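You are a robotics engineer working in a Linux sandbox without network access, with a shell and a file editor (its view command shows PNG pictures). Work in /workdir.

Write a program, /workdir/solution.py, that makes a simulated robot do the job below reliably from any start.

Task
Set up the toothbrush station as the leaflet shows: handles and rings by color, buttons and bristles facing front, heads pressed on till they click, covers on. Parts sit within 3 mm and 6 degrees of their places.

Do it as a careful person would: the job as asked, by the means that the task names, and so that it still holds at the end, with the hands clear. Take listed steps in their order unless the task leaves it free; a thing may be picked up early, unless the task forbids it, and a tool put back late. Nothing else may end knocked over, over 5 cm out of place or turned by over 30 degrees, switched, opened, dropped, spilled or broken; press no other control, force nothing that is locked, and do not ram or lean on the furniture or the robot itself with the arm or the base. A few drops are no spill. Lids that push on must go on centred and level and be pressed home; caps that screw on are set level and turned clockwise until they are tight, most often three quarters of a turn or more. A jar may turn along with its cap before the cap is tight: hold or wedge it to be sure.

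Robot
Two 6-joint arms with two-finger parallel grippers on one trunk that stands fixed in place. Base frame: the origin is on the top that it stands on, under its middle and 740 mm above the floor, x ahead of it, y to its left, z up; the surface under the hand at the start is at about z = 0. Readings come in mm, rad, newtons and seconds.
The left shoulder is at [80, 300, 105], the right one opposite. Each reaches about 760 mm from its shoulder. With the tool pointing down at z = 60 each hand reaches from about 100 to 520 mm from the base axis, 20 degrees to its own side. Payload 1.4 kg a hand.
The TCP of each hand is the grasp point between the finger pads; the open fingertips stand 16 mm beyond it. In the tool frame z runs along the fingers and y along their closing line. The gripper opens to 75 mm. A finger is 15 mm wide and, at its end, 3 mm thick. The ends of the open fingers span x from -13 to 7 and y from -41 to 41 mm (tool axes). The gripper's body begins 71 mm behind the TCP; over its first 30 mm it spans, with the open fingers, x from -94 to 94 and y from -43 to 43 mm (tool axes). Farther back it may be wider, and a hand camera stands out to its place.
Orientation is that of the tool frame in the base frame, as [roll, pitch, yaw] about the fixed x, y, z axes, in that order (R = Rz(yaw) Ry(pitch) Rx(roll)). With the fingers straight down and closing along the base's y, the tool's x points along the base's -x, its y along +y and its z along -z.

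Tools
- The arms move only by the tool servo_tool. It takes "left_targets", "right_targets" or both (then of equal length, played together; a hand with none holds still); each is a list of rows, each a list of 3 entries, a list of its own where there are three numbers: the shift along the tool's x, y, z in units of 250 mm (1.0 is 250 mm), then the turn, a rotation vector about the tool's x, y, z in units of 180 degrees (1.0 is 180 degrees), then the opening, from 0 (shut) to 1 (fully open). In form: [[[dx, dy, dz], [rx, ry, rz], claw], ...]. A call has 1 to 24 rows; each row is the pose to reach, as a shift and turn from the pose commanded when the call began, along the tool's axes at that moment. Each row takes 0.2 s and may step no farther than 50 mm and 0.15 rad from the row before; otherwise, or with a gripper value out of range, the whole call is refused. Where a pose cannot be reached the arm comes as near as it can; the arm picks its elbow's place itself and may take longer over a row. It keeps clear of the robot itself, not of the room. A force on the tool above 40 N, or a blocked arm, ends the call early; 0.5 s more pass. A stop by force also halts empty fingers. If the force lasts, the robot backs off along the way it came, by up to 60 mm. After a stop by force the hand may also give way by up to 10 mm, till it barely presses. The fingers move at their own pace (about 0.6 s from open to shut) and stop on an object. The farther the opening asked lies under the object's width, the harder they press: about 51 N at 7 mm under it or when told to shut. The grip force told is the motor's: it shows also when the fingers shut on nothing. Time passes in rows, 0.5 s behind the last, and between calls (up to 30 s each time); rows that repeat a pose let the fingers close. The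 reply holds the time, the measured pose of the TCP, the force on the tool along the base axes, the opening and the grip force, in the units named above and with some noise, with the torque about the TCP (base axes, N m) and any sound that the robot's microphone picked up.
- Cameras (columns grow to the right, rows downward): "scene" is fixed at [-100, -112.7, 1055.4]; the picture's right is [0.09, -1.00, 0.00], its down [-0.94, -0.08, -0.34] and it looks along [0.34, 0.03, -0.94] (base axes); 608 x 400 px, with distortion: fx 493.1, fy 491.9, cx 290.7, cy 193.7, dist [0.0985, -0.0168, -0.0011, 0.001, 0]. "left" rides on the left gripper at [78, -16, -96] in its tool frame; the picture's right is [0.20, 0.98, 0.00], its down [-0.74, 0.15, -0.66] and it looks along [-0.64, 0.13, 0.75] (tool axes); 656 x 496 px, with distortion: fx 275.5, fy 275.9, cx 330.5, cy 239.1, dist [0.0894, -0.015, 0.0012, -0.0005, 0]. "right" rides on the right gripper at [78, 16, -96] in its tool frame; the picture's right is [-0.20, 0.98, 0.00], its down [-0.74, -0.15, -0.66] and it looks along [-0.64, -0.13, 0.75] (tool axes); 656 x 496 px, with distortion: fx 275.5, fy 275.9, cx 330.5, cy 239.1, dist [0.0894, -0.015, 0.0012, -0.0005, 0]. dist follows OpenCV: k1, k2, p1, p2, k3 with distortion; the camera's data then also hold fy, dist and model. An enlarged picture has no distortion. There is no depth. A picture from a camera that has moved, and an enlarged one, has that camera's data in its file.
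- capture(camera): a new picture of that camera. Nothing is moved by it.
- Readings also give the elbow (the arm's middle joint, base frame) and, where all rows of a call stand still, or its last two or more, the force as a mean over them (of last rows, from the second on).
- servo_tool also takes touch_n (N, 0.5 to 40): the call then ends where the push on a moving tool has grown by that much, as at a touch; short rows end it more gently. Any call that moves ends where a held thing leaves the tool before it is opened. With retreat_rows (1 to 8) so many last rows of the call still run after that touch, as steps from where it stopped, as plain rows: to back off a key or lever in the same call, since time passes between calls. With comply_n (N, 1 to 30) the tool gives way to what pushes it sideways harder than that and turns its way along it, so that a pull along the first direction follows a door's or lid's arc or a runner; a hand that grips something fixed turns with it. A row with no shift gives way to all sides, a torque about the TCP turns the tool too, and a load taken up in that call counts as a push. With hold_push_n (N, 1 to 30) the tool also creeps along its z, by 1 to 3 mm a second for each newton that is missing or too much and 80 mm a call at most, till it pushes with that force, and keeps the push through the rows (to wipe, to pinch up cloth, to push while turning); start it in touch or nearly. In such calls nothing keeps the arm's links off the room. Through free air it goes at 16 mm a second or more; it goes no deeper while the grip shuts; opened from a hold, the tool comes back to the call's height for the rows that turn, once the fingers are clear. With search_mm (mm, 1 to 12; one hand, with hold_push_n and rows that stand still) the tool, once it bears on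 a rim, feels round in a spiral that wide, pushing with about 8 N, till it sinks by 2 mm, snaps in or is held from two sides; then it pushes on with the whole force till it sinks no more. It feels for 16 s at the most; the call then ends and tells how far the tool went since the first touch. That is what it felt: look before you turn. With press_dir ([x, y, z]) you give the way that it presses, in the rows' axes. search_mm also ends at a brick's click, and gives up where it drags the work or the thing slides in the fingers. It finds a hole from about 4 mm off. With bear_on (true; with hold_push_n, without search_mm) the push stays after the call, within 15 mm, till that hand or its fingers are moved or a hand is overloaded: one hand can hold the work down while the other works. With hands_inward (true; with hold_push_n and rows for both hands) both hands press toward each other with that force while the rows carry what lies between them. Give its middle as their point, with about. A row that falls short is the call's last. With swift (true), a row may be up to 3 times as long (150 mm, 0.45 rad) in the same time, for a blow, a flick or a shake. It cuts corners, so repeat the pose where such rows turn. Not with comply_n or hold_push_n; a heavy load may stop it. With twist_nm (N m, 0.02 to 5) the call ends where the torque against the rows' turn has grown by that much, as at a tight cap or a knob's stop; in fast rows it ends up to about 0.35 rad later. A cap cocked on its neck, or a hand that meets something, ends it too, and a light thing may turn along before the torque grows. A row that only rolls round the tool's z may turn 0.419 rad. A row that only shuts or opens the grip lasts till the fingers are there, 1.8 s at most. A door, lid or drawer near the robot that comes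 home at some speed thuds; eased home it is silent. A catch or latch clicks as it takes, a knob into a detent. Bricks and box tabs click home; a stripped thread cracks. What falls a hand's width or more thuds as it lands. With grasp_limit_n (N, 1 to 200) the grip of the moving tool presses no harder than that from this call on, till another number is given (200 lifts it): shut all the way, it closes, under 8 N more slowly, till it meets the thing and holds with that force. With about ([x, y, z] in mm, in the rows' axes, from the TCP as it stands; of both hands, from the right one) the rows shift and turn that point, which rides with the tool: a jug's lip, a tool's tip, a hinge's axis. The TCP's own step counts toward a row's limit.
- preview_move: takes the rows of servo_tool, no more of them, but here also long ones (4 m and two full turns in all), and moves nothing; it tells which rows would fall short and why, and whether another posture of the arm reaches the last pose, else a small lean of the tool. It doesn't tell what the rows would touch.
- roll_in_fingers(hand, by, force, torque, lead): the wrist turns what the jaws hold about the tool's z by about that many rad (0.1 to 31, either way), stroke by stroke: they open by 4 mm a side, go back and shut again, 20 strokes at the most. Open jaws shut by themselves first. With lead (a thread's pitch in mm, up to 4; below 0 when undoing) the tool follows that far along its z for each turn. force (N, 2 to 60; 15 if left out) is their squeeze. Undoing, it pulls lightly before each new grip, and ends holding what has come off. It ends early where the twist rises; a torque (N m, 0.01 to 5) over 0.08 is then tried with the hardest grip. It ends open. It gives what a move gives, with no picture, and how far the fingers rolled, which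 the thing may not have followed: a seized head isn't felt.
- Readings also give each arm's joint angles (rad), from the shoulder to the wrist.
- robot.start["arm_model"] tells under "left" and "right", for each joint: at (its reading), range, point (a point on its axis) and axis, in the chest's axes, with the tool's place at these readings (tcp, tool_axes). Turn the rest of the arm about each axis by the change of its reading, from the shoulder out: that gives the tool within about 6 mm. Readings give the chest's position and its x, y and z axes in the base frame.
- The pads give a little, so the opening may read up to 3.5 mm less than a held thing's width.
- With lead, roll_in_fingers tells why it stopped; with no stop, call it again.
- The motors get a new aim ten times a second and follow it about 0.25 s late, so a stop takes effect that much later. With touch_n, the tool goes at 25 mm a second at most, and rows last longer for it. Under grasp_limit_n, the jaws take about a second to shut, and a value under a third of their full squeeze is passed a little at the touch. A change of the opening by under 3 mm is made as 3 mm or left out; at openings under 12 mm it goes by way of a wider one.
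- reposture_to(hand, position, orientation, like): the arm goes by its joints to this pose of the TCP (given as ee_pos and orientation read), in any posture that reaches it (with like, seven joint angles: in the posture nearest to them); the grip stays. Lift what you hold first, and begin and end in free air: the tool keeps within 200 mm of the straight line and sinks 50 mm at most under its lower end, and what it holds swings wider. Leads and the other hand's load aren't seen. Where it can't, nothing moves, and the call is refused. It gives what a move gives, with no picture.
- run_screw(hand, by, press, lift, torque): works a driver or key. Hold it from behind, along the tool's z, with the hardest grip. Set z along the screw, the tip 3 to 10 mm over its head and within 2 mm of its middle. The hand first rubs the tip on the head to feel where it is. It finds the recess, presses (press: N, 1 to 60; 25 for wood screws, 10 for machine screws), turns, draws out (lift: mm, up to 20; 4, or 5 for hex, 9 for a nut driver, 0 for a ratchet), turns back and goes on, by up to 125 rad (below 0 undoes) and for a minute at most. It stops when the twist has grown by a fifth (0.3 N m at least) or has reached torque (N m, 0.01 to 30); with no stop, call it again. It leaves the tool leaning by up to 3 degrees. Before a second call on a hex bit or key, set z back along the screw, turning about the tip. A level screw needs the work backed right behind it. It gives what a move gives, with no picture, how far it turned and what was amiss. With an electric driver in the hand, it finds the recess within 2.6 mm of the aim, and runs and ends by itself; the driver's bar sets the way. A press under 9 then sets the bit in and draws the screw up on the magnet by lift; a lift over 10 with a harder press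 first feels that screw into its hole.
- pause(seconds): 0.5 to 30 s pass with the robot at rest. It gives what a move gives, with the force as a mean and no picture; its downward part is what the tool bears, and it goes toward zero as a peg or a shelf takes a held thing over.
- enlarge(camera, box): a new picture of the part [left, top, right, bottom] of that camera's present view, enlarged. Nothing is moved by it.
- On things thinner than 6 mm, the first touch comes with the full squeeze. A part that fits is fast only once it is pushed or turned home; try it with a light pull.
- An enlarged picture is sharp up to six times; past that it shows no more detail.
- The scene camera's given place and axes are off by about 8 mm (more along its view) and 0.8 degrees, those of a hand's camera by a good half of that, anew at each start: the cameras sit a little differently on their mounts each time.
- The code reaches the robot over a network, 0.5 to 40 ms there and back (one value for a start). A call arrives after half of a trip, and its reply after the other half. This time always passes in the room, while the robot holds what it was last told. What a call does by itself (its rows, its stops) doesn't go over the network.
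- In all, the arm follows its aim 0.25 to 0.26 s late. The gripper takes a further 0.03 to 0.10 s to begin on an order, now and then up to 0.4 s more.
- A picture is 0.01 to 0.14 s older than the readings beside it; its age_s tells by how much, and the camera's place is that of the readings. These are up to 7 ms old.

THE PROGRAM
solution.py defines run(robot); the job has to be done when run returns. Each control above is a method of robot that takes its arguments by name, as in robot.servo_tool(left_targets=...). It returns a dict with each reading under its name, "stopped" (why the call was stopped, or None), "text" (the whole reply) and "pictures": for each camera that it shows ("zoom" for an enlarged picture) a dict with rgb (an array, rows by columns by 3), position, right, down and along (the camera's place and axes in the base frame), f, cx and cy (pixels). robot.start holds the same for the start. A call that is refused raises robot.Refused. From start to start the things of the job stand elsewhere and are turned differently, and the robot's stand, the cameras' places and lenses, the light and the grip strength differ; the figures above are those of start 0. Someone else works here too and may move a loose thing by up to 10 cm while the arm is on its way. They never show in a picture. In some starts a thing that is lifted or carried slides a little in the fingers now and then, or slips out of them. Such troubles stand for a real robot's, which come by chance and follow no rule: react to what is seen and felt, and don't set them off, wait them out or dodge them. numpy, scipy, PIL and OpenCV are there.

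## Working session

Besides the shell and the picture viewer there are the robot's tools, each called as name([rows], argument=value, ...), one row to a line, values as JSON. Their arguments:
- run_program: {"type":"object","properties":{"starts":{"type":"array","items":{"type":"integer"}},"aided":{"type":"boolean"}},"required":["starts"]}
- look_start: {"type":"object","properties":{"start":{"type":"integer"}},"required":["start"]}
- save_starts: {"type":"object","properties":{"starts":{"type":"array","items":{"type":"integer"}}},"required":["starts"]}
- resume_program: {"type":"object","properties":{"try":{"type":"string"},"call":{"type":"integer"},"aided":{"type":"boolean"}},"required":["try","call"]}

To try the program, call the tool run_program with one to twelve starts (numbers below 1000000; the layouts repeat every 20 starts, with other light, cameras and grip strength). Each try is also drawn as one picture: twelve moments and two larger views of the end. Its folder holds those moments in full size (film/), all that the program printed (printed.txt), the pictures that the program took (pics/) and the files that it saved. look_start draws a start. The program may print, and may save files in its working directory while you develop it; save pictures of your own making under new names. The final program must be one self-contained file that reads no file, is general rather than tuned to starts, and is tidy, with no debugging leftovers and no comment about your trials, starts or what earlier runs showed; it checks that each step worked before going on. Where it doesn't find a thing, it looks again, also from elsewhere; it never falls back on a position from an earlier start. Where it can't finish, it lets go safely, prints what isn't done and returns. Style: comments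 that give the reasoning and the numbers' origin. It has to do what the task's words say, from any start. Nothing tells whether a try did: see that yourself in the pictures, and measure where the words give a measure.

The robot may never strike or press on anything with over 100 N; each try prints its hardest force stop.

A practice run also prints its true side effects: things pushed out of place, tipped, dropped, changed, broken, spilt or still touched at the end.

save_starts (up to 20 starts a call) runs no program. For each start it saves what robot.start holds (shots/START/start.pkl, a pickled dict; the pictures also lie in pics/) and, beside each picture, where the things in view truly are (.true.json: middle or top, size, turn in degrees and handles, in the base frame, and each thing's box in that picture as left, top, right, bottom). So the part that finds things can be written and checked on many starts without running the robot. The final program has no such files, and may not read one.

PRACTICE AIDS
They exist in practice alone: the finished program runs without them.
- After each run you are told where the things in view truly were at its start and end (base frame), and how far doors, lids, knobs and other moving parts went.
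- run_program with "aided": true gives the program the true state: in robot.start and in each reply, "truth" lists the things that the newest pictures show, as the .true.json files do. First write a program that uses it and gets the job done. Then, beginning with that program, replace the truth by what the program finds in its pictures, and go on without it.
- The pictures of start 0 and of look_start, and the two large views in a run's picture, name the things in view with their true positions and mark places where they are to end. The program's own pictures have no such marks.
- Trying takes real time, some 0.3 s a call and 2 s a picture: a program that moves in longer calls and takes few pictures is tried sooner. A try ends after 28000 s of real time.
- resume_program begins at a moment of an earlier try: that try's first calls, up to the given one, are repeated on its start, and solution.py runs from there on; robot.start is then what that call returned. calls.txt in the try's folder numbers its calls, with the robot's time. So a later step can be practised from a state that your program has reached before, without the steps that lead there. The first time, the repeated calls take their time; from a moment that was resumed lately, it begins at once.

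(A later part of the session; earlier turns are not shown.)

View /workdir/runs/044_start142/film.png

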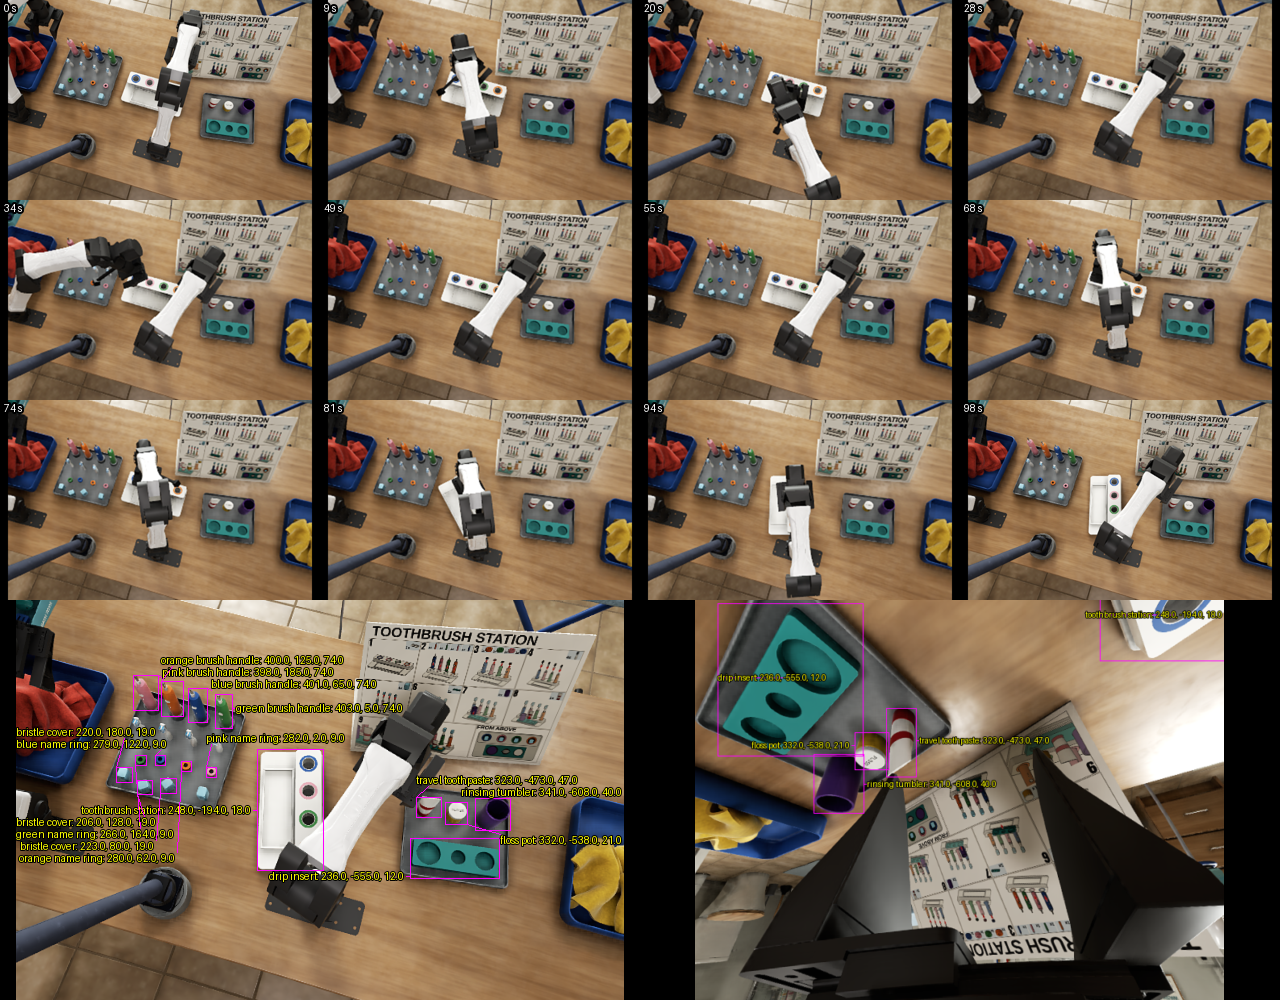

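```bash
cd /workdir && cat src/e_space.py && head -60 runs/042_start122/log.txt | cut -c1-200
```

```text
# ----------------------------------------------------------------------------------------------
# Keeping clear
# ----------------------------------------------------------------------------------------------
def skin(pieces, spacing=13.0):
    """Points spread over the surfaces of convex pieces."""
    points = []
    for piece in pieces:
        if piece.planes is not None:
            for a, b, c in piece.corners[ConvexHull(piece.corners).simplices]:
                n = int(max(np.linalg.norm(edge) for edge in (b - a, c - a, c - b)) / spacing) + 1
                points += [a + (i * (b - a) + j * (c - a)) / n for i in range(n + 1) for j in range(n + 1 - i)]
    # One point to a cell, the outermost.
    points = np.array(points)
    points = points[np.argsort(-np.linalg.norm(points - points.mean(0), axis=1))]
    return points[np.unique(np.floor(points / spacing), axis=0, return_index=True)[1]]


FINGER_SKIN = {side: np.vstack([skin(FINGERS[side][:1], 6), skin(FINGERS[side][1:])]) for side in (-1, 1)}
PALM_SKIN = {side: np.vstack([skin(PALM, 18), skin([CAMERAS[side]])]) for side in CAMERAS}


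def finger_skins(opening):
    return np.vstack([FINGER_SKIN[side] + [0, side * opening / 2, 0] for side in (-1, 1)])


def off_axis(points, height):
    """How far points are from the z axis between 0 and a height."""
    return np.linalg.norm(points - np.clip(points, 0, [0, 0, height]), axis=-1)


def beam(a, b, radius):
    """A piece that wraps a link from a to b."""
    ball = radius * np.vstack([np.eye(3), -np.eye(3), 0.58 * (2 * slab((1, 1), (-0.5, 0.5))[::4])]) * 1.1
    return Piece(np.vstack([a + ball, b + ball]))


Choice = collections.namedtuple("Choice", "mark poses note")


class Space:
    """Measures how far an arm, with what it holds, stays from a set of things."""
    ENOUGH = 25.0  # mm: more than this isn't told apart

    def __init__(self, arm, things, held, leeway):
        """held is a thing whose pose is given in the tool's frame, or None. Grips keep leeway mm clear."""
        self.arm, self.leeway = arm, leeway
        self.solids = [(inverse(thing.pose), piece) for thing in things for piece in thing.pieces
                       if piece.planes is not None]
        self.middles = np.array([carry(inverse(back), piece.middle) for back, piece in self.solids])
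        self.radii = np.array([piece.radius for _, piece in self.solids])
        self.load = np.zeros((0, 3)) if held is None else carry(held.pose, skin(held.pieces, 9))

    def gaps_to(self, points, radius=0.0):
        """The least gap between balls round the points and each of the solids."""
        gaps = np.full(len(self.solids), self.ENOUGH)
        near = np.linalg.norm(points[:, None] - self.middles, axis=2) < self.radii + self.ENOUGH + radius
        for i in np.flatnonzero(near.any(0)):
            back, piece = self.solids[i]
            depth = carry(back, points[near[:, i]]) @ piece.planes[:, :3].T + piece.planes[:, 3]
            gaps[i] = min(self.ENOUGH, depth.max(1).min() - radius)
        return gaps

    def gap_to(self, points):
        return self.gaps_to(points).min()

    def pinches(self, T, width):
        """Whether fingers that shut to a width at a pose would catch a thing, such as a tray's rim beside a part."""
        return self.gap_to(carry(T, finger_skins(width))) < 1

    def gaps(self, q, opening):
        """The gaps (mm) at these motor angles: to each solid, to the robot itself and to the table."""
        tool, joints, _ = self.arm.links(q)
        # A hand that is wide open to look mustn't straddle a brush: a third finger fills the gap.
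        local = np.vstack([finger_skins(opening), PALM_SKIN[self.arm.side]] + [FINGER_SKIN[1]] * int(opening > 72))
        points = carry(tool, np.vstack([local, self.load]))
        links = np.vstack([np.linspace(joints[1], joints[2], 7)[2:-1], np.linspace(joints[2], joints[3], 6), joints[4:]])
        camera = carry(tool, CAMERAS[self.arm.side].middle)
        return np.r_[np.minimum(self.gaps_to(points), self.gaps_to(links, 42)), self.own_gap(q) + 4, camera[2] - 36,
                     points[:, 2].min() + 12]

    def clearance(self, q, opening):
        return self.gaps(q, opening).min()

    def own_gap(self, q):
        """How far the hand stays from where the robot stops it to spare its own shoulder, upper arm and foot plate.

        The limits are fitted to what preview_move tells, and widened by up to the 8 mm that commands lead."""
        chain = self.arm.chain
        tool, joints, axes = chain.links(q)
        camera, palm = carry(tool, [CAMERAS[self.arm.side].middle, [-36, 0, -39]]) - chain.base
        upper = unit(joints[2] - joints[1])
        by_upper = np.array([upper, axes[1], np.cross(axes[1], upper)]) @ (camera + chain.base - joints[1])
        return min(off_axis(camera, 95) - 83, off_axis(palm, 110) - 140,
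                   np.linalg.norm(by_upper - np.clip(by_upper, [0, -40, 0], [264, 40, 0])) - 48,
                   np.linalg.norm(camera - np.clip(camera, [-25, -100, 0], [45, 100, 35])) - 41)

    def sight_line(self, T, point):
        return np.linspace(point, carry(T, self.arm.mount[:3, 3]), 14)[1:]

    def shouldered(self, T, point):
        """From 0 to 1: how nearly the arm's shoulder, 56 mm in radius, hides a point from the camera at a pose."""
        return np.clip((80 - off_axis(self.sight_line(T, point) - self.arm.chain.base, 120).min()) / 24, 0, 1)

    def blindness(self, T, point):
        """From 0 to 1.5: how much the things or the shoulder hide a point from the camera at a pose."""
        return np.clip(1 - self.gap_to(self.sight_line(T, point)) / 10, 1.5 * self.shouldered(T, point) ** 2, 1.5)

    def comfortable(self, T):
        """Motor angles for T, and a mark from 0 (at a limit) to 1; negative if it is out of reach."""
        q, margin = self.arm.joints_for(T)
        # Commands lead by 0.03 rad, and with the elbow 0.5 rad from straight only 16 mm of reach are left.
        return q, min(1.0, (margin - 0.05) / 0.15, (q[2] - 0.5) / 0.4)

    def best(self, options, opening, least):
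        """Of (cost, poses) or (cost, poses, note) options, the one whose poses are the easiest to reach
        and the clearest, or None if none keeps least mm clear."""
        winner, top = None, -np.inf
        for cost, poses, *note in sorted(options, key=lambda option: option[0]):
            if 2 - cost <= top:
                break
            comfort, clear = 1.0, 18.0
            for T in poses:
                q, mark = self.comfortable(T)
                comfort = min(comfort, mark)
                clear = min(clear, self.clearance(q, opening)) if mark > 0 else 0
                if clear < least or comfort + clear / 18 - cost <= top:
                    break
            else:
                top = comfort + clear / 18 - cost
                winner = Choice(top, poses, note[0] if note else None)
        return winner

    def ways_out(self, q):
        """Motor angles with the hand higher than at q, leaning or drawn in where it has to be."""
        T = self.arm.links(q)[0]
        azimuth, tilt = attitude_of(T)
        inward = unit((self.arm.chain.base - T[:3, 3]) * [1, 1, 0])
        ways = []
        for lift in (45, 100, 160, 220):
            for pull, lean in ((0, 0), (0, 12), (40, 0), (40, 12), (80, 12), (80, 25), (130, 25), (-40, 25), (-60, 40)):
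                point = T[:3, 3] + lift * UP + pull * inward
                q, mark = self.comfortable(hand_pose(point, azimuth, min(tilt + lean, 50)))
                if mark > 0 and point[2] < 340 and self.own_gap(q) > 0:
                    ways.append(q)
                    break
        return ways

    def hubs(self):
        """Motor angles with the hand high over the table, all round the arm's front."""
        poses = [hand_pose(self.arm.chain.base + reach * heading(azimuth) + height * UP, azimuth, tilt)
                 for azimuth in range(-60, 91, 25)
                 for reach, height, tilt in ((240, 210, 12), (300, 300, 45), (420, 260, 36))]
        return [q for q, mark in map(self.comfortable, poses) if mark > 0]

    def scattered(self, q, count):
        """Motor angles at random round q, to get out of a corner that no simple lift leaves."""
        trials = q + np.random.default_rng(0).normal(size=(8 * count, 6)) * [0.3, 0.2, 0.25, 0.25, 0.3, 0.3]
        low, high = self.arm.chain.limits.T
        return trials[((trials > low + 0.05) & (trials < high - 0.05)).all(1) & (trials[:, 2] > 0.5)]

    def route(self, goal, opening):
        """Waypoints from where the arm stands to the motor angles goal, on straight lines in joint space, or None.

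        It is the shortest way that keeps 15 mm clear, or else 9 or 4. From a thing that is nearer than
        that at one of its ends, it draws away by 25 mm for each rad."""
        ends, known = [self.arm.q, goal], {}

        def clear(q, wanted):
            for each in ends + [q]:
                if each.tobytes() not in known:
                    known[each.tobytes()] = self.gaps(each, opening)
            least = np.minimum(*(known[end.tobytes()] - 2 + 25 * np.abs(q - end).max() for end in ends))
            return (known[q.tobytes()] >= np.minimum(wanted, least)).all()

        def open_way(a, b, wanted):
            line = np.linspace(a, b, int(np.abs(b - a).max() / 0.035) + 2)
            return all(clear(q, wanted) for q in [*line[4::8], *line[2::4], *line])

        stops = self.ways_out(self.arm.q) + self.ways_out(goal) + self.hubs()
        for wanted, extra in ((15, 0), (9, 0), (9, 20), (4, 30)):
            nodes = ends + [q for q in stops if clear(q, wanted)]
            for end in ends:
                nodes += itertools.islice((q for q in self.scattered(end, extra) if clear(q, wanted)), extra)
            nodes = np.array(nodes)
            lengths = np.abs(nodes[:, None] - nodes) @ [1, 1, 1, 1, 0.3, 0.3] + 0.05
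            for _ in range(600):
                before, way = dijkstra(lengths, indices=1, return_predecessors=True)[1], [0]
                if before[0] < 0:
                    break
                while way[-1] != 1:
                    way.append(before[way[-1]])
                legs = [sorted(leg) for leg in zip(way, way[1:])]
                # The legs at the ends are the likeliest to be blocked.
                blocked = next((leg for leg in sorted(legs) if not open_way(*nodes[leg], wanted)), None)
                if blocked is None:
                    return list(nodes[way])
                lengths[blocked, blocked[::-1]] = np.inf
        return None
  sight right [0] [ 302.68 -213.81    0.  ] [-0.    0.49  0.36  0.63 -0.76  0.31]
  sight right [0, 0] [ 299.32 -215.71    0.  ] [ 0.   -0.35  0.68  0.88 -0.89  0.68]
  sight right [0, 0, 0] [ 296.31 -215.16    0.  ] [-0.   -0.57  0.59  1.36 -1.42  0.62]
  sight right [0, 0, 0, 0] [ 296.41 -215.      0.  ] [-0.   -0.52  0.58  1.4  -1.49  0.33]
  sight right [0, 0, 0, 0, 0] [ 296.08 -214.64    0.  ] [-0.   -0.51  0.54  1.41 -1.56  0.35]
  sight left [0, 0, 0, 0, 0, 5] [ 296.73 -213.75    0.  ] [ 0.    0.14  0.57  1.35  1.15 -0.66]
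  sight left [0, 0, 0, 0, 0, 5, 5] [ 298.79 -212.22    0.  ] [-0.    0.11  0.47  1.56  1.79  0.26]
  sight left [0, 0, 0, 0, 0, 5, 5, 5] [ 298.01 -213.34    0.  ] [0.   0.11 0.69 1.25 1.49 0.08]
  sight right [0, 0, 0, 0, 0, 0, 0, 0, 0] [ 296.96 -216.06    0.  ] [-0.39 -0.49  0.54  1.34 -1.54  0.58]
  round 0 of 0 [0. 0. 0.] [0. 0. 0.] [] 0 25
  scan blue handle [390.  70.] 0.84 (array([392.57,  70.09,   1.57]), -89) 26
  scan pink handle [384. 188.] 0.86 (array([391.19, 188.84,   1.99]), -90) 27
  scan green handle [392.  12.] 0.84 (array([393.62,  10.77,   0.92]), -90) 28
  scan orange handle [388. 130.] 0.79 (array([391.58, 129.5 ,   2.2 ]), -90) 29
station [ 296.96 -216.06    0.  ] -91.74212303051242 goal [ 202.4 -113.1    0. ]
gripped 56.0 [ 295.76 -216.39   -0.18] [ 296.96 -216.06    0.  ] 33
  drag [-16.09   3.68  -4.34] [ 1.4   3.   -3.42] [12.1 -2.5  3.7] 56.0
  drag [ 6.65 -3.    1.74] [ 0.92 -0.07 -1.4 ] [ 0.3  0.3 -3. ] 56.3
  drag [3.02 2.71 1.58] [ 0.79  0.03 -3.45] [ 4.6  2.7 -3.1] 56.2
  drag [6.71 3.34 3.1 ] [ 1.02 -1.18 -1.08] [ 4.7  2.3 -2.8] 56.6
  drag [4.02 1.08 3.51] [ 0.89 -1.39 -0.81] [ 3.2  1.6 -1.6] 56.2
  drag [ 3.48 -2.07  4.57] [ 0.29 -1.43  0.27] [ 3.2  2.8 -4.8] 56.2
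  drag [-2.09 -0.92  4.75] [ 0.2  -1.06  6.15] [ 5.9 -3.7 -2.5] 55.9
  drag [-3.43  2.45  1.86] [ 1.91 -0.21  3.47] [-0.2 -6.8 -4.8] 56.0
  drag [-0.29 -6.79  1.81] [ 0.33 -0.07  0.46] [-0.7 -1.2 -9.8] 56.0
  drag [1.06 1.89 4.43] [ 0.92 -0.83 -0.72] [ 2.5  7.4 -4. ] 56.0
  drag [-1.38 -0.73  4.2 ] [ 0.25 -0.42 -0.18] [ -2.1  -1.9 -10.7] 55.9
  sight right [0, 0, 0, 0, 0, 0, 0, 0, 0, 9] [ 204.8  -113.81    0.  ] [-0.39 -0.56  0.61  1.34 -1.53  0.58]
station [ 204.8  -113.81    0.  ] -179.5640059417788 goal [ 202.4 -113.1    0. ]
  round 0 of 0 [0. 0. 0.] [0. 0. 0.] [] 0 55
  scan drip insert [ 230.36 -558.89] 0.98 (array([ 227.21, -556.08,    7.48]), -83) 56
  scan tumbler [ 323.43 -596.07] 1.08 (array([ 330.81, -608.48,    7.65]), -155) 57
  scan toothpaste [ 315. -476.] 0.84 (array([ 315.66, -475.4 ,    3.29]), -86) 58
  scan floss [ 323.4 -542.3] 0.99 (array([ 322.77, -540.17,    6.01]), -140) 59
  sight left [0, 0, 0, 0, 0, 0, 0, 0, 0, 9, 9] [ 204.11 -113.59    0.  ] [0.33 0.3  0.42 1.3  1.66 0.91]
  sight left [0, 0, 0, 0, 0, 0, 0, 0, 0, 9, 9, 9] [ 203.98 -113.76    0.  ] [0.35 0.35 0.3  1.37 1.7  0.94]
  sight left [0, 0, 0, 0, 0, 0, 0, 0, 0, 9, 9, 9, 9] [ 203.7  -113.45    0.  ] [0.37 0.35 0.28 1.47 1.75 0.99]
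  sight left [0, 0, 0, 0, 0, 0, 0, 0, 0, 9, 9, 9, 9, 9] [ 203.52 -113.09    0.  ] [0.36 0.29 0.4  1.44 1.76 1.01]
  round 0 of 0 [0. 0. 0.] [0. 0. 0.] [] 0 70
  scan blue handle [388.  72.] 0.95 (array([391.15,  70.96,   0.65]), -91) 71
  scan pink handle [382. 190.] 0.9 (array([389.3 , 190.22,   2.24]), -89) 72
  scan green handle [390.  14.] 0.79 (array([391.65,  12.73,   0.51]), -89) 73
  scan orange handle [384. 132.] 0.92 (array([389.62, 130.86,   1.86]), -90) 74
  round 4 of 4 [-0.41  4.14  0.67] [-0.   -0.08  0.12] [] 0.6 76
  scan blue ring [268.44 129.87] 0.96 (array([270.75, 129.89,   2.53]), -101) 77
  scan pink ring [268.44  13.87] 0.99 (array([272.36,  10.6 ,   2.41]), -141) 78
  scan green ring [256.44 171.87] 1.0 (array([257.96, 171.59,   3.21]), -80) 79
  scan orange ring [266.44  73.87] 0.99 (array([271.43,  70.23,   2.92]), -124) 80
  scan cover of the blue brush [218.44 189.87] 1.0 (array([213.6 , 189.04,   3.01]), -88) 81
  scan cover of the pink brush [214.44  87.87] 1.0 (array([214.98,  87.44,   2.58]), -124) 82
  scan cover of the green brush [206.44 131.87] 1.0 (array([198.56, 136.14,   3.57]), -143) 83
  scan cover of the orange brush [214.44  11.87] 1.0 (array([216.53,   7.9 ,   1.63]), -88) 84
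  scan head of the blue brush [206.08 179.92] 0.33 (array([205.03, 181.03,   3.96]), -87) 85
  scan head of the blue brush [333.86  65.29] 0.92 (array([331.43,  70.94,   1.7 ]), -90) 86
  scan head of the pink brush [331.16   8.16] 0.91 (array([331.83,  11.53,   2.39]), -89) 87
  scan head of the green brush [195.04  46.46] 0.17 (array([192.53,  45.03,   3.57]), -147) 88
  scan head of the green brush [194.76 105.7 ] 0.16 (array([192.41, 108.38,   5.51]), -125) 89
  scan head of the green brush [336.34 192.97] 0.87 (array([330.49, 190.99,   1.72]), -88) 90
  scan head of the orange brush [332.38 129.01] 0.9 (array([331.12, 130.77,   2.57]), -89) 91
CHECKPOINT setup call 91 clock None {'servo_tool': (45, 153), 'capture': (19, 45), 'enlarge': (27, 48)} cpu 35
```

```bash
cd /workdir && cat src/d_arm.py src/c_shapes.py; ls runs | grep -E "start(2|22|42|62|82|102|122)$"
```

```text
# ----------------------------------------------------------------------------------------------
# Moving an arm and looking with its camera
# ----------------------------------------------------------------------------------------------
def camera_pose(shot):
    axes = np.array([shot["right"], shot["down"], shot["along"]]).T
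    return pose(shot["position"], Rotation.from_matrix(axes).as_matrix())


class Arm:
    """One arm, driven by poses of where its tool truly is.

    Four things part a command from the true pose. Friction: a joint stops once its command leads
    it by less than a dead band, so each joint is commanded that much ahead. Play: a link that
    gravity doesn't load trails its motor. Encoder offsets: they are measured with the hand's
    camera and added to the readings. What is left, up to 12 mm, changes with the posture: a
    correction for it is found from the things in view, and holds till the arm travels on.
    """
    # Dead bands (rad) backward and forward: command minus reading at the end of slow ramps.
    DEAD_BAND = np.array([[-11, -27, -19, -24, -20, -17], [11, 20, 17, 19, 21, 15]]) / 1000
    # A joint breaks loose in steps of 2 to 8 mrad, so it is left alone within half of one.
    LEAST_STEP = np.array([1.3, 1.8, 2.0, 3.0, 3.5, 5.0]) / 1000
    # The scatter (rad) of the places at which the joints stick again.
    SCATTER = np.array([2.5, 2, 2, 2.5, 2.5, 4]) / 1000
    # Half the play (rad), seen by the camera when a motor turns back.
    PLAY = np.array([3.3, 0, 0, 0, 1.5, 0]) / 1000
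    # N m per rad: torque over lead, measured by pressing the fingers on the station.
    STIFFNESS = np.array([80.0, 80, 80, 10, 10, 10])
    correction = np.eye(4)
    posted = False  # whether its camera watches the other hand's work
    lead = np.zeros(6)  # the part of the joints' commands that exerts a force
    snapped = False  # whether a snap has been heard
    load = hold = None  # the part in the fingers, and its pose in the tool's frame

    def __init__(self, robot, side):
        self.robot, self.side = robot, side
        self.chain = Chain(robot.start["arm_model"][side], np.array(robot.start["chest position"]))
        self.band = self.DEAD_BAND.copy()
        self.offsets = np.zeros(6)
        self.shunned = []  # poses at which a grasp has failed
        self.claw = 1.0
        self.white = np.ones(3)
        self.q = self.chain.home
        self.read(robot.start)
        self.command = self.reading
        self.lens = Picture(robot.start["pictures"][side], None)
        self.given_mount = inverse(self.chain.forward(self.motors)) @ camera_pose(robot.start["pictures"][side])
        self.mount = self.finger_mount = self.given_mount

    def read(self, reply):
        self.reply = reply
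        self.reading = pose(reply[self.side + "_ee_pos"],
                            Rotation.from_euler("xyz", reply[self.side + "_orientation"]).as_matrix())
        # The joints read in steps of 1.5 mrad; the tool's position, good to 0.1 mm, refines them.
        q = np.array(reply[self.side + "_joint angles"])[Chain.MOVING]
        T, points, axes = self.chain.links(q)
        J = np.cross(axes, T[:3, 3] - points).T
        self.motors = q + J.T @ np.linalg.solve(J @ J.T + 200 ** 2 * np.eye(3), self.reading[:3, 3] - T[:3, 3])
        self.q = np.clip(self.q, self.motors - self.PLAY, self.motors + self.PLAY)
        self.opening = reply[self.side + "_opening"]
        self.force = np.array(reply[self.side + "_wrist_force"])

    def links(self, q):
        """The tool's true pose at these motor angles, and a point and the axis of each joint."""
        tool, points, axes = self.chain.links(q + self.offsets)
        return self.correction @ tool, carry(self.correction, points), axes

    @property
    def tool(self):
        return self.links(self.q)[0]

    def joints_for(self, T, near=None):
        """The motor angles that truly put the tool at T, and their margin to the joints' ends."""
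        q, margin = self.chain.solve(inverse(self.correction) @ T, None if near is None else near + self.offsets)
        q = q - self.offsets
        if margin > -1:
            margin = min((q - self.chain.limits[:, 0]).min(), (self.chain.limits[:, 1] - q).min())
        return q, margin

    def send(self, commands, **options):
        """Plays commanded poses as the rows of one call."""
        back = inverse(self.command)
        rows = [[list((back @ T)[:3, 3] / 250), list(rotvec((back @ T)[:3, :3]) / np.pi), self.claw]
                for T in commands]
        reply = self.robot.servo_tool(**{self.side + "_targets": rows}, **options)
        self.read(reply)
        self.posted = False
        self.snapped |= "heard: snap" in reply["text"]
        # After a stop the robot takes the measured pose as its command.
        self.command = self.reading if reply["stopped"] else commands[-1]
        if "out of reach" in reply["text"]:
            # A row that falls short leaves the command at some pose on the way: set it anew.
            self.command = self.reading
            with contextlib.suppress(self.robot.Refused):
                self.read(self.robot.reposture_to(hand=self.side, position=reply[self.side + "_ee_pos"],
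                                                  orientation=reply[self.side + "_orientation"],
                                                  like=reply[self.side + "_joint angles"]))
            return "out of reach"
        if self.load is not None:
            self.load.pose = self.tool @ self.hold
            if self.opening < self.load.least_width / 2:
                part, self.load = self.load, None
                part.dropped = True
                raise Lost("the %s slipped out of the fingers" % part.name)
        return reply["stopped"]

    def drive(self, aims, hold=1, **options):
        """Commands a list of joint angles as they are. Returns why it stopped, or None."""
        commands, self.lead = [], np.zeros(6)
        for aim in aims:
            goal = self.chain.forward(np.clip(aim, self.chain.limits[:, 0] + 0.004, self.chain.limits[:, 1] - 0.004))
            before = commands[-1] if commands else self.command
            distance, angle = gap(before, goal)
            parts = int(max(distance / 48, angle / 0.145)) + 1
            commands += [blend(before, goal, (i + 1) / parts) for i in range(parts)]
        commands += commands[-1:] * hold
        for i in range(0, len(commands), 24):
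            stopped = self.send(commands[i:i + 24], **options)
            if stopped:
                return stopped
        return None

    @property
    def aim(self):
        return self.chain.solve(self.command, self.q)[0]

    def follow(self, path, force=None, point=FINGERTIP, **options):
        """Runs through a list of joint angles, each joint commanded ahead by its dead band.

        By the end, a point of the tool exerts the force (N, base axes). Without one the arm is in
        free air, and the dead bands, which change with posture and load, are learnt on the way."""
        aim, last, way, run, aims = self.aim - self.lead, self.q, np.zeros(6), np.zeros(6), []
        lead = np.zeros(6) if force is None else self.lead_for(path[-1], force, point)
        for q, pushing in zip(path, np.linspace(self.lead, lead, len(path) + 1)[1:]):
            moving = (np.abs(q - last) > self.LEAST_STEP) | ((q - last) * way > 0)
            run = np.where(moving, np.where((q - last) * way > 0, run, 0) + q - last, run)
            way = np.sign(run)
            aim = np.where(moving, q + np.where(way > 0, self.band[1], self.band[0]), aim)
            last = np.where(moving, q, last)
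            aims.append(aim + pushing)
        stopped = self.drive(aims, **options)
        if not stopped:
            self.lead = lead
            self.q = np.where(np.abs(run) > 0.015, self.motors - way * self.PLAY, self.q)
            if force is None:
                self.learn(way, last)
        return stopped

    def learn(self, way, wanted):
        """Corrects the dead bands of the joints that went one way (+1, -1) toward wanted angles."""
        for side, used in enumerate((way < 0, way > 0)):
            learnt = self.band[side] + 0.55 * np.clip(wanted - self.q, -0.012, 0.012)
            learnt = np.clip(learnt, self.DEAD_BAND[side] - 0.025, self.DEAD_BAND[side] + 0.025)
            self.band[side] = np.where(used, learnt, self.band[side])

    def lead_for(self, q, force, point):
        """How far the joints' commands have to lead for a point of the tool to exert a force."""
        tool, points, axes = self.links(q)
        return np.cross(axes, carry(tool, point) - points) @ force / 1000 / self.STIFFNESS

    def move(self, *goals, step=35.0, opening=None, **options):
        """Straight lines through the goals, step mm a row. Returns why it stopped, or None."""
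        if opening is not None:
            self.claw = float(np.clip(opening / 75, 0, 1))
        path, before, q = [], self.tool, self.q
        for goal in goals:
            distance, angle = gap(before, goal)
            rows = int(max(distance / step, angle / min(0.12, step / 150))) + 1
            for i in range(rows):
                q, margin = self.joints_for(blend(before, goal, (i + 1) / rows), q)
                if margin < -0.05:
                    raise Blocked("the %s arm can't reach %s" % (self.side, goal[:3, 3].round()))
                path.append(q)
            before = goal
        return self.follow(path, **options)

    def run_through(self, waypoints, pace=0.11):
        """Straight lines in joint space, pace rad a row and slower at the end."""
        path = []
        for a, b in zip(waypoints, waypoints[1:]):
            path += list(np.linspace(a, b, int(np.abs(b - a).max() / pace) + 2)[1:])
        before = path[-2] if len(path) > 1 else waypoints[0]
        return self.follow(path[:-1] + [before + share * (path[-1] - before) for share in (0.6, 0.9, 1.0)])

    @property
    def weights(self):
        """In a fine move, 1 mm sideways counts as much as 2.5 mm of height or 2 degrees; a long load's turn, more."""
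        return np.array([1, 1, 0.4, 29, 29, 29 if self.load is None else self.load.lever])

    def miss(self, goal, point):
        """The weighted shift of a point (tool frame) and turn that would take the tool to the goal."""
        tool = self.tool
        return np.r_[carry(goal, point) - carry(tool, point), rotvec(goal[:3, :3] @ tool[:3, :3].T)] * self.weights

    def nudge(self, goal, point=(0, 0, 0), learn=True):
        """A fine move of a few mm.

        Each joint that is stirred adds its scatter, so only the set of joints with the least expected
        error moves. The commands end in the middle of the dead bands, where nothing creeps."""
        tool, points, axes = self.links(self.q)
        J = (np.hstack([np.cross(axes, carry(tool, point) - points), axes]) * self.weights).T
        miss = self.miss(goal, point)
        steps = [np.linalg.lstsq(J * used, miss, rcond=1e-6)[0] * used
                 for used in map(np.array, itertools.product((0, 1), repeat=6))]
        step = min(steps[1:], key=lambda x: ((miss - J @ x) ** 2).sum() + ((J * self.SCATTER * (x != 0)) ** 2).sum())
        start, rest = np.where(step == 0, self.motors, self.q), self.band.mean(0)
        lead = np.select([step < 0, step > 0], self.band, rest)
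        shares = np.linspace(0, 1, int(np.linalg.norm(miss[:3] / self.weights[:3]) / 4) + 2)[1:]
        self.drive([start + share * step + lead for share in [*shares, 1, 1]] + [start + step + rest], hold=0)
        if learn:
            self.learn(np.sign(step), start + step)

    def settle(self, goal, point=(0, 0, 0), within=0.65, tries=3):
        """Moves till the readings put a point of the tool within so many mm of its goal."""
        if np.linalg.norm(carry(goal, point) - carry(self.tool, point)) > 8 or gap(goal, self.tool)[1] > 0.05:
            self.move(goal, step=8)
        for _ in range(tries):
            if np.linalg.norm(self.miss(goal, point)) > within:
                self.nudge(goal, point)

    def press(self, goal, force, point):
        """Pushes straight down with a point of the tool, as if that stood at the goal.

        A command that simply lay below the point would bend the soft wrist and make the hand skid."""
        q = self.joints_for(goal, self.q)[0]
        lead = self.lead_for(q, -force * UP, point)
        rows = int(np.abs(lead - self.lead).max() / 0.04) + 2
        self.drive([q + self.band.mean(0) + pushing for pushing in np.linspace(self.lead, lead, rows + 1)[1:]])
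        self.lead = lead

    def relax(self):
        """Stops pushing, without moving."""
        self.drive([self.motors + self.band.mean(0)])

    def grip(self, opening, **options):
        """Moves only the fingers."""
        self.claw = float(np.clip(opening / 75, 0, 1))
        if opening:
            self.load = None
        self.send([self.command], **options)

    def look(self, around=None):
        """A picture from the hand's camera, enlarged to just show the points if there are any."""
        tool = self.tool
        if around is None:
            shot = self.robot.capture(camera=self.side)["pictures"][self.side]
        else:
            size = self.lens.size
            pixels = np.clip(self.lens.pixels(carry(inverse(tool @ self.mount), around)), 0, size)
            low, high = pixels.min(0), pixels.max(0)
            half = size / 2 * np.clip(((high - low) / size).max(), 1 / 6, 1)
            middle = np.clip((low + high) / 2, half, size - half)
            box = [int(v) for v in np.r_[middle - half, middle + half]]
            shot = self.robot.enlarge(camera=self.side, box=box)["pictures"]["zoom"]
        return Picture(shot, tool @ self.mount, fingers_at(tool, self.opening), self.white)

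    def correct(self, picture):
        """Takes over where a fit has put the picture that it has just taken."""
        self.correction = picture.pose @ inverse(self.tool @ self.mount) @ self.correction
        if self.load is not None:
            self.load.pose = self.tool @ self.hold


# ----------------------------------------------------------------------------------------------
# The things, as measured in enlarged pictures. Each has its origin under its middle, z up, and
# its front toward -y.
# ----------------------------------------------------------------------------------------------
COLOURS = ["blue", "pink", "green", "orange"]  # the leaflet's order, left to right from the front
BAR_TOP = 36.0
SOCKETS = {colour: np.array([(i - 1.5) * 64, 38.0, BAR_TOP]) for i, colour in enumerate(COLOURS)}
FRONT = np.array([0.0, -1.0, 0.0])
STATION = [Piece(circle(radius, BAR_TOP, SOCKETS[colour]), colour + " print", UP, hole)
           for colour in COLOURS for radius, hole in ((19.9, False), (14.5, True))]
STATION += [Piece(slab((260, 56), (0, BAR_TOP - 0.5), at=(0, 38))), Piece(slab((270, 140), (0, 12)))]
STATION += [Piece(slab(size, (12, 17), at=at)) for size, at in  # the fence round the insert's place
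            (((184, 3.5), (0, 2.7)), ((184, 3.5), (0, -61.9)), ((3.5, 68), (-90.3, -29.6)), ((3.5, 68), (90.3, -29.6)))]


def finger_section(z, far, thick, side):
    return [[x, side * y, z] for x in (far, 7.0) for y in (0.0, thick)]


# A finger in the tool's frame, shut: a slim tip whose outline is traced, and the wedge behind it.
FINGERS = {side: [Piece(finger_section(16, -5, 2.6, side) + finger_section(-10, -24, 7.0, side), "black"),
                  Piece(finger_section(-10, -24, 7.0, side) + finger_section(-66, -88, 28, side))]
           for side in (-1, 1)}


def fingers_at(tool, opening):
    return [Thing(FINGERS[side], tool @ pose([0, side * opening / 2, 0])) for side in (-1, 1)]


# The rest of the hand: the fingers' rail, the motor, and the camera on its stalk.
PALM = [Piece(slab((112, 104), (-112, -68), at=(-44, 0))), Piece(lathe((-200, 76), (-112, 76), at=(-44, 0), count=12)),
        Piece(slab((70, 50), (-135, -105), at=(40, 0)))]
CAMERAS = {side: Piece(slab((36, 36), (-18, 18)) @ rot([0, 0.7, 0]) + [94, y, -106])
           for side, y in (("left", -19), ("right", 19))}
FINGERTIP = np.array([7.0, 0.0, 16.0])  # the corner that is lowest when the hand leans forward
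ROW_MIDDLE = np.array([0.0, 38.0, BAR_TOP])

# The brush tray, with its origin in the middle of the row of handles.
TRAY_FLOOR = 4.0
COLLARS = [np.array([x, 0.0, TRAY_FLOOR]) for x in (-90, -30, 30, 90)]
TRAY = [Piece(lathe((0, 35), (24, 35), at=collar, count=12)) for collar in COLLARS]
TRAY += [Piece(lathe((0, 6), (17, 6), at=(collar[0], -64), count=6)) for collar in COLLARS]  # the heads' pegs
TRAY += [Piece(slab(size, (0, 16), at=at)) for size, at in (((250, 5), (0, 35)), ((250, 5), (0, -211)),
                                                            ((5, 250), (-123, -88)), ((5, 250), (123, -88)))]


def zone(xs, ys, height, lean=0.0):
    """A block to keep out of, whose near face may lean away by lean mm for each mm of height."""
    return Thing([Piece([[x + lean * z, y, z] for x in xs for y in ys for z in (0, height)])], np.eye(4))
002_start2
003_start2
005_start2
028_start2
029_start2
032_start2
033_start2
037_start82
039_start102
042_start122
```

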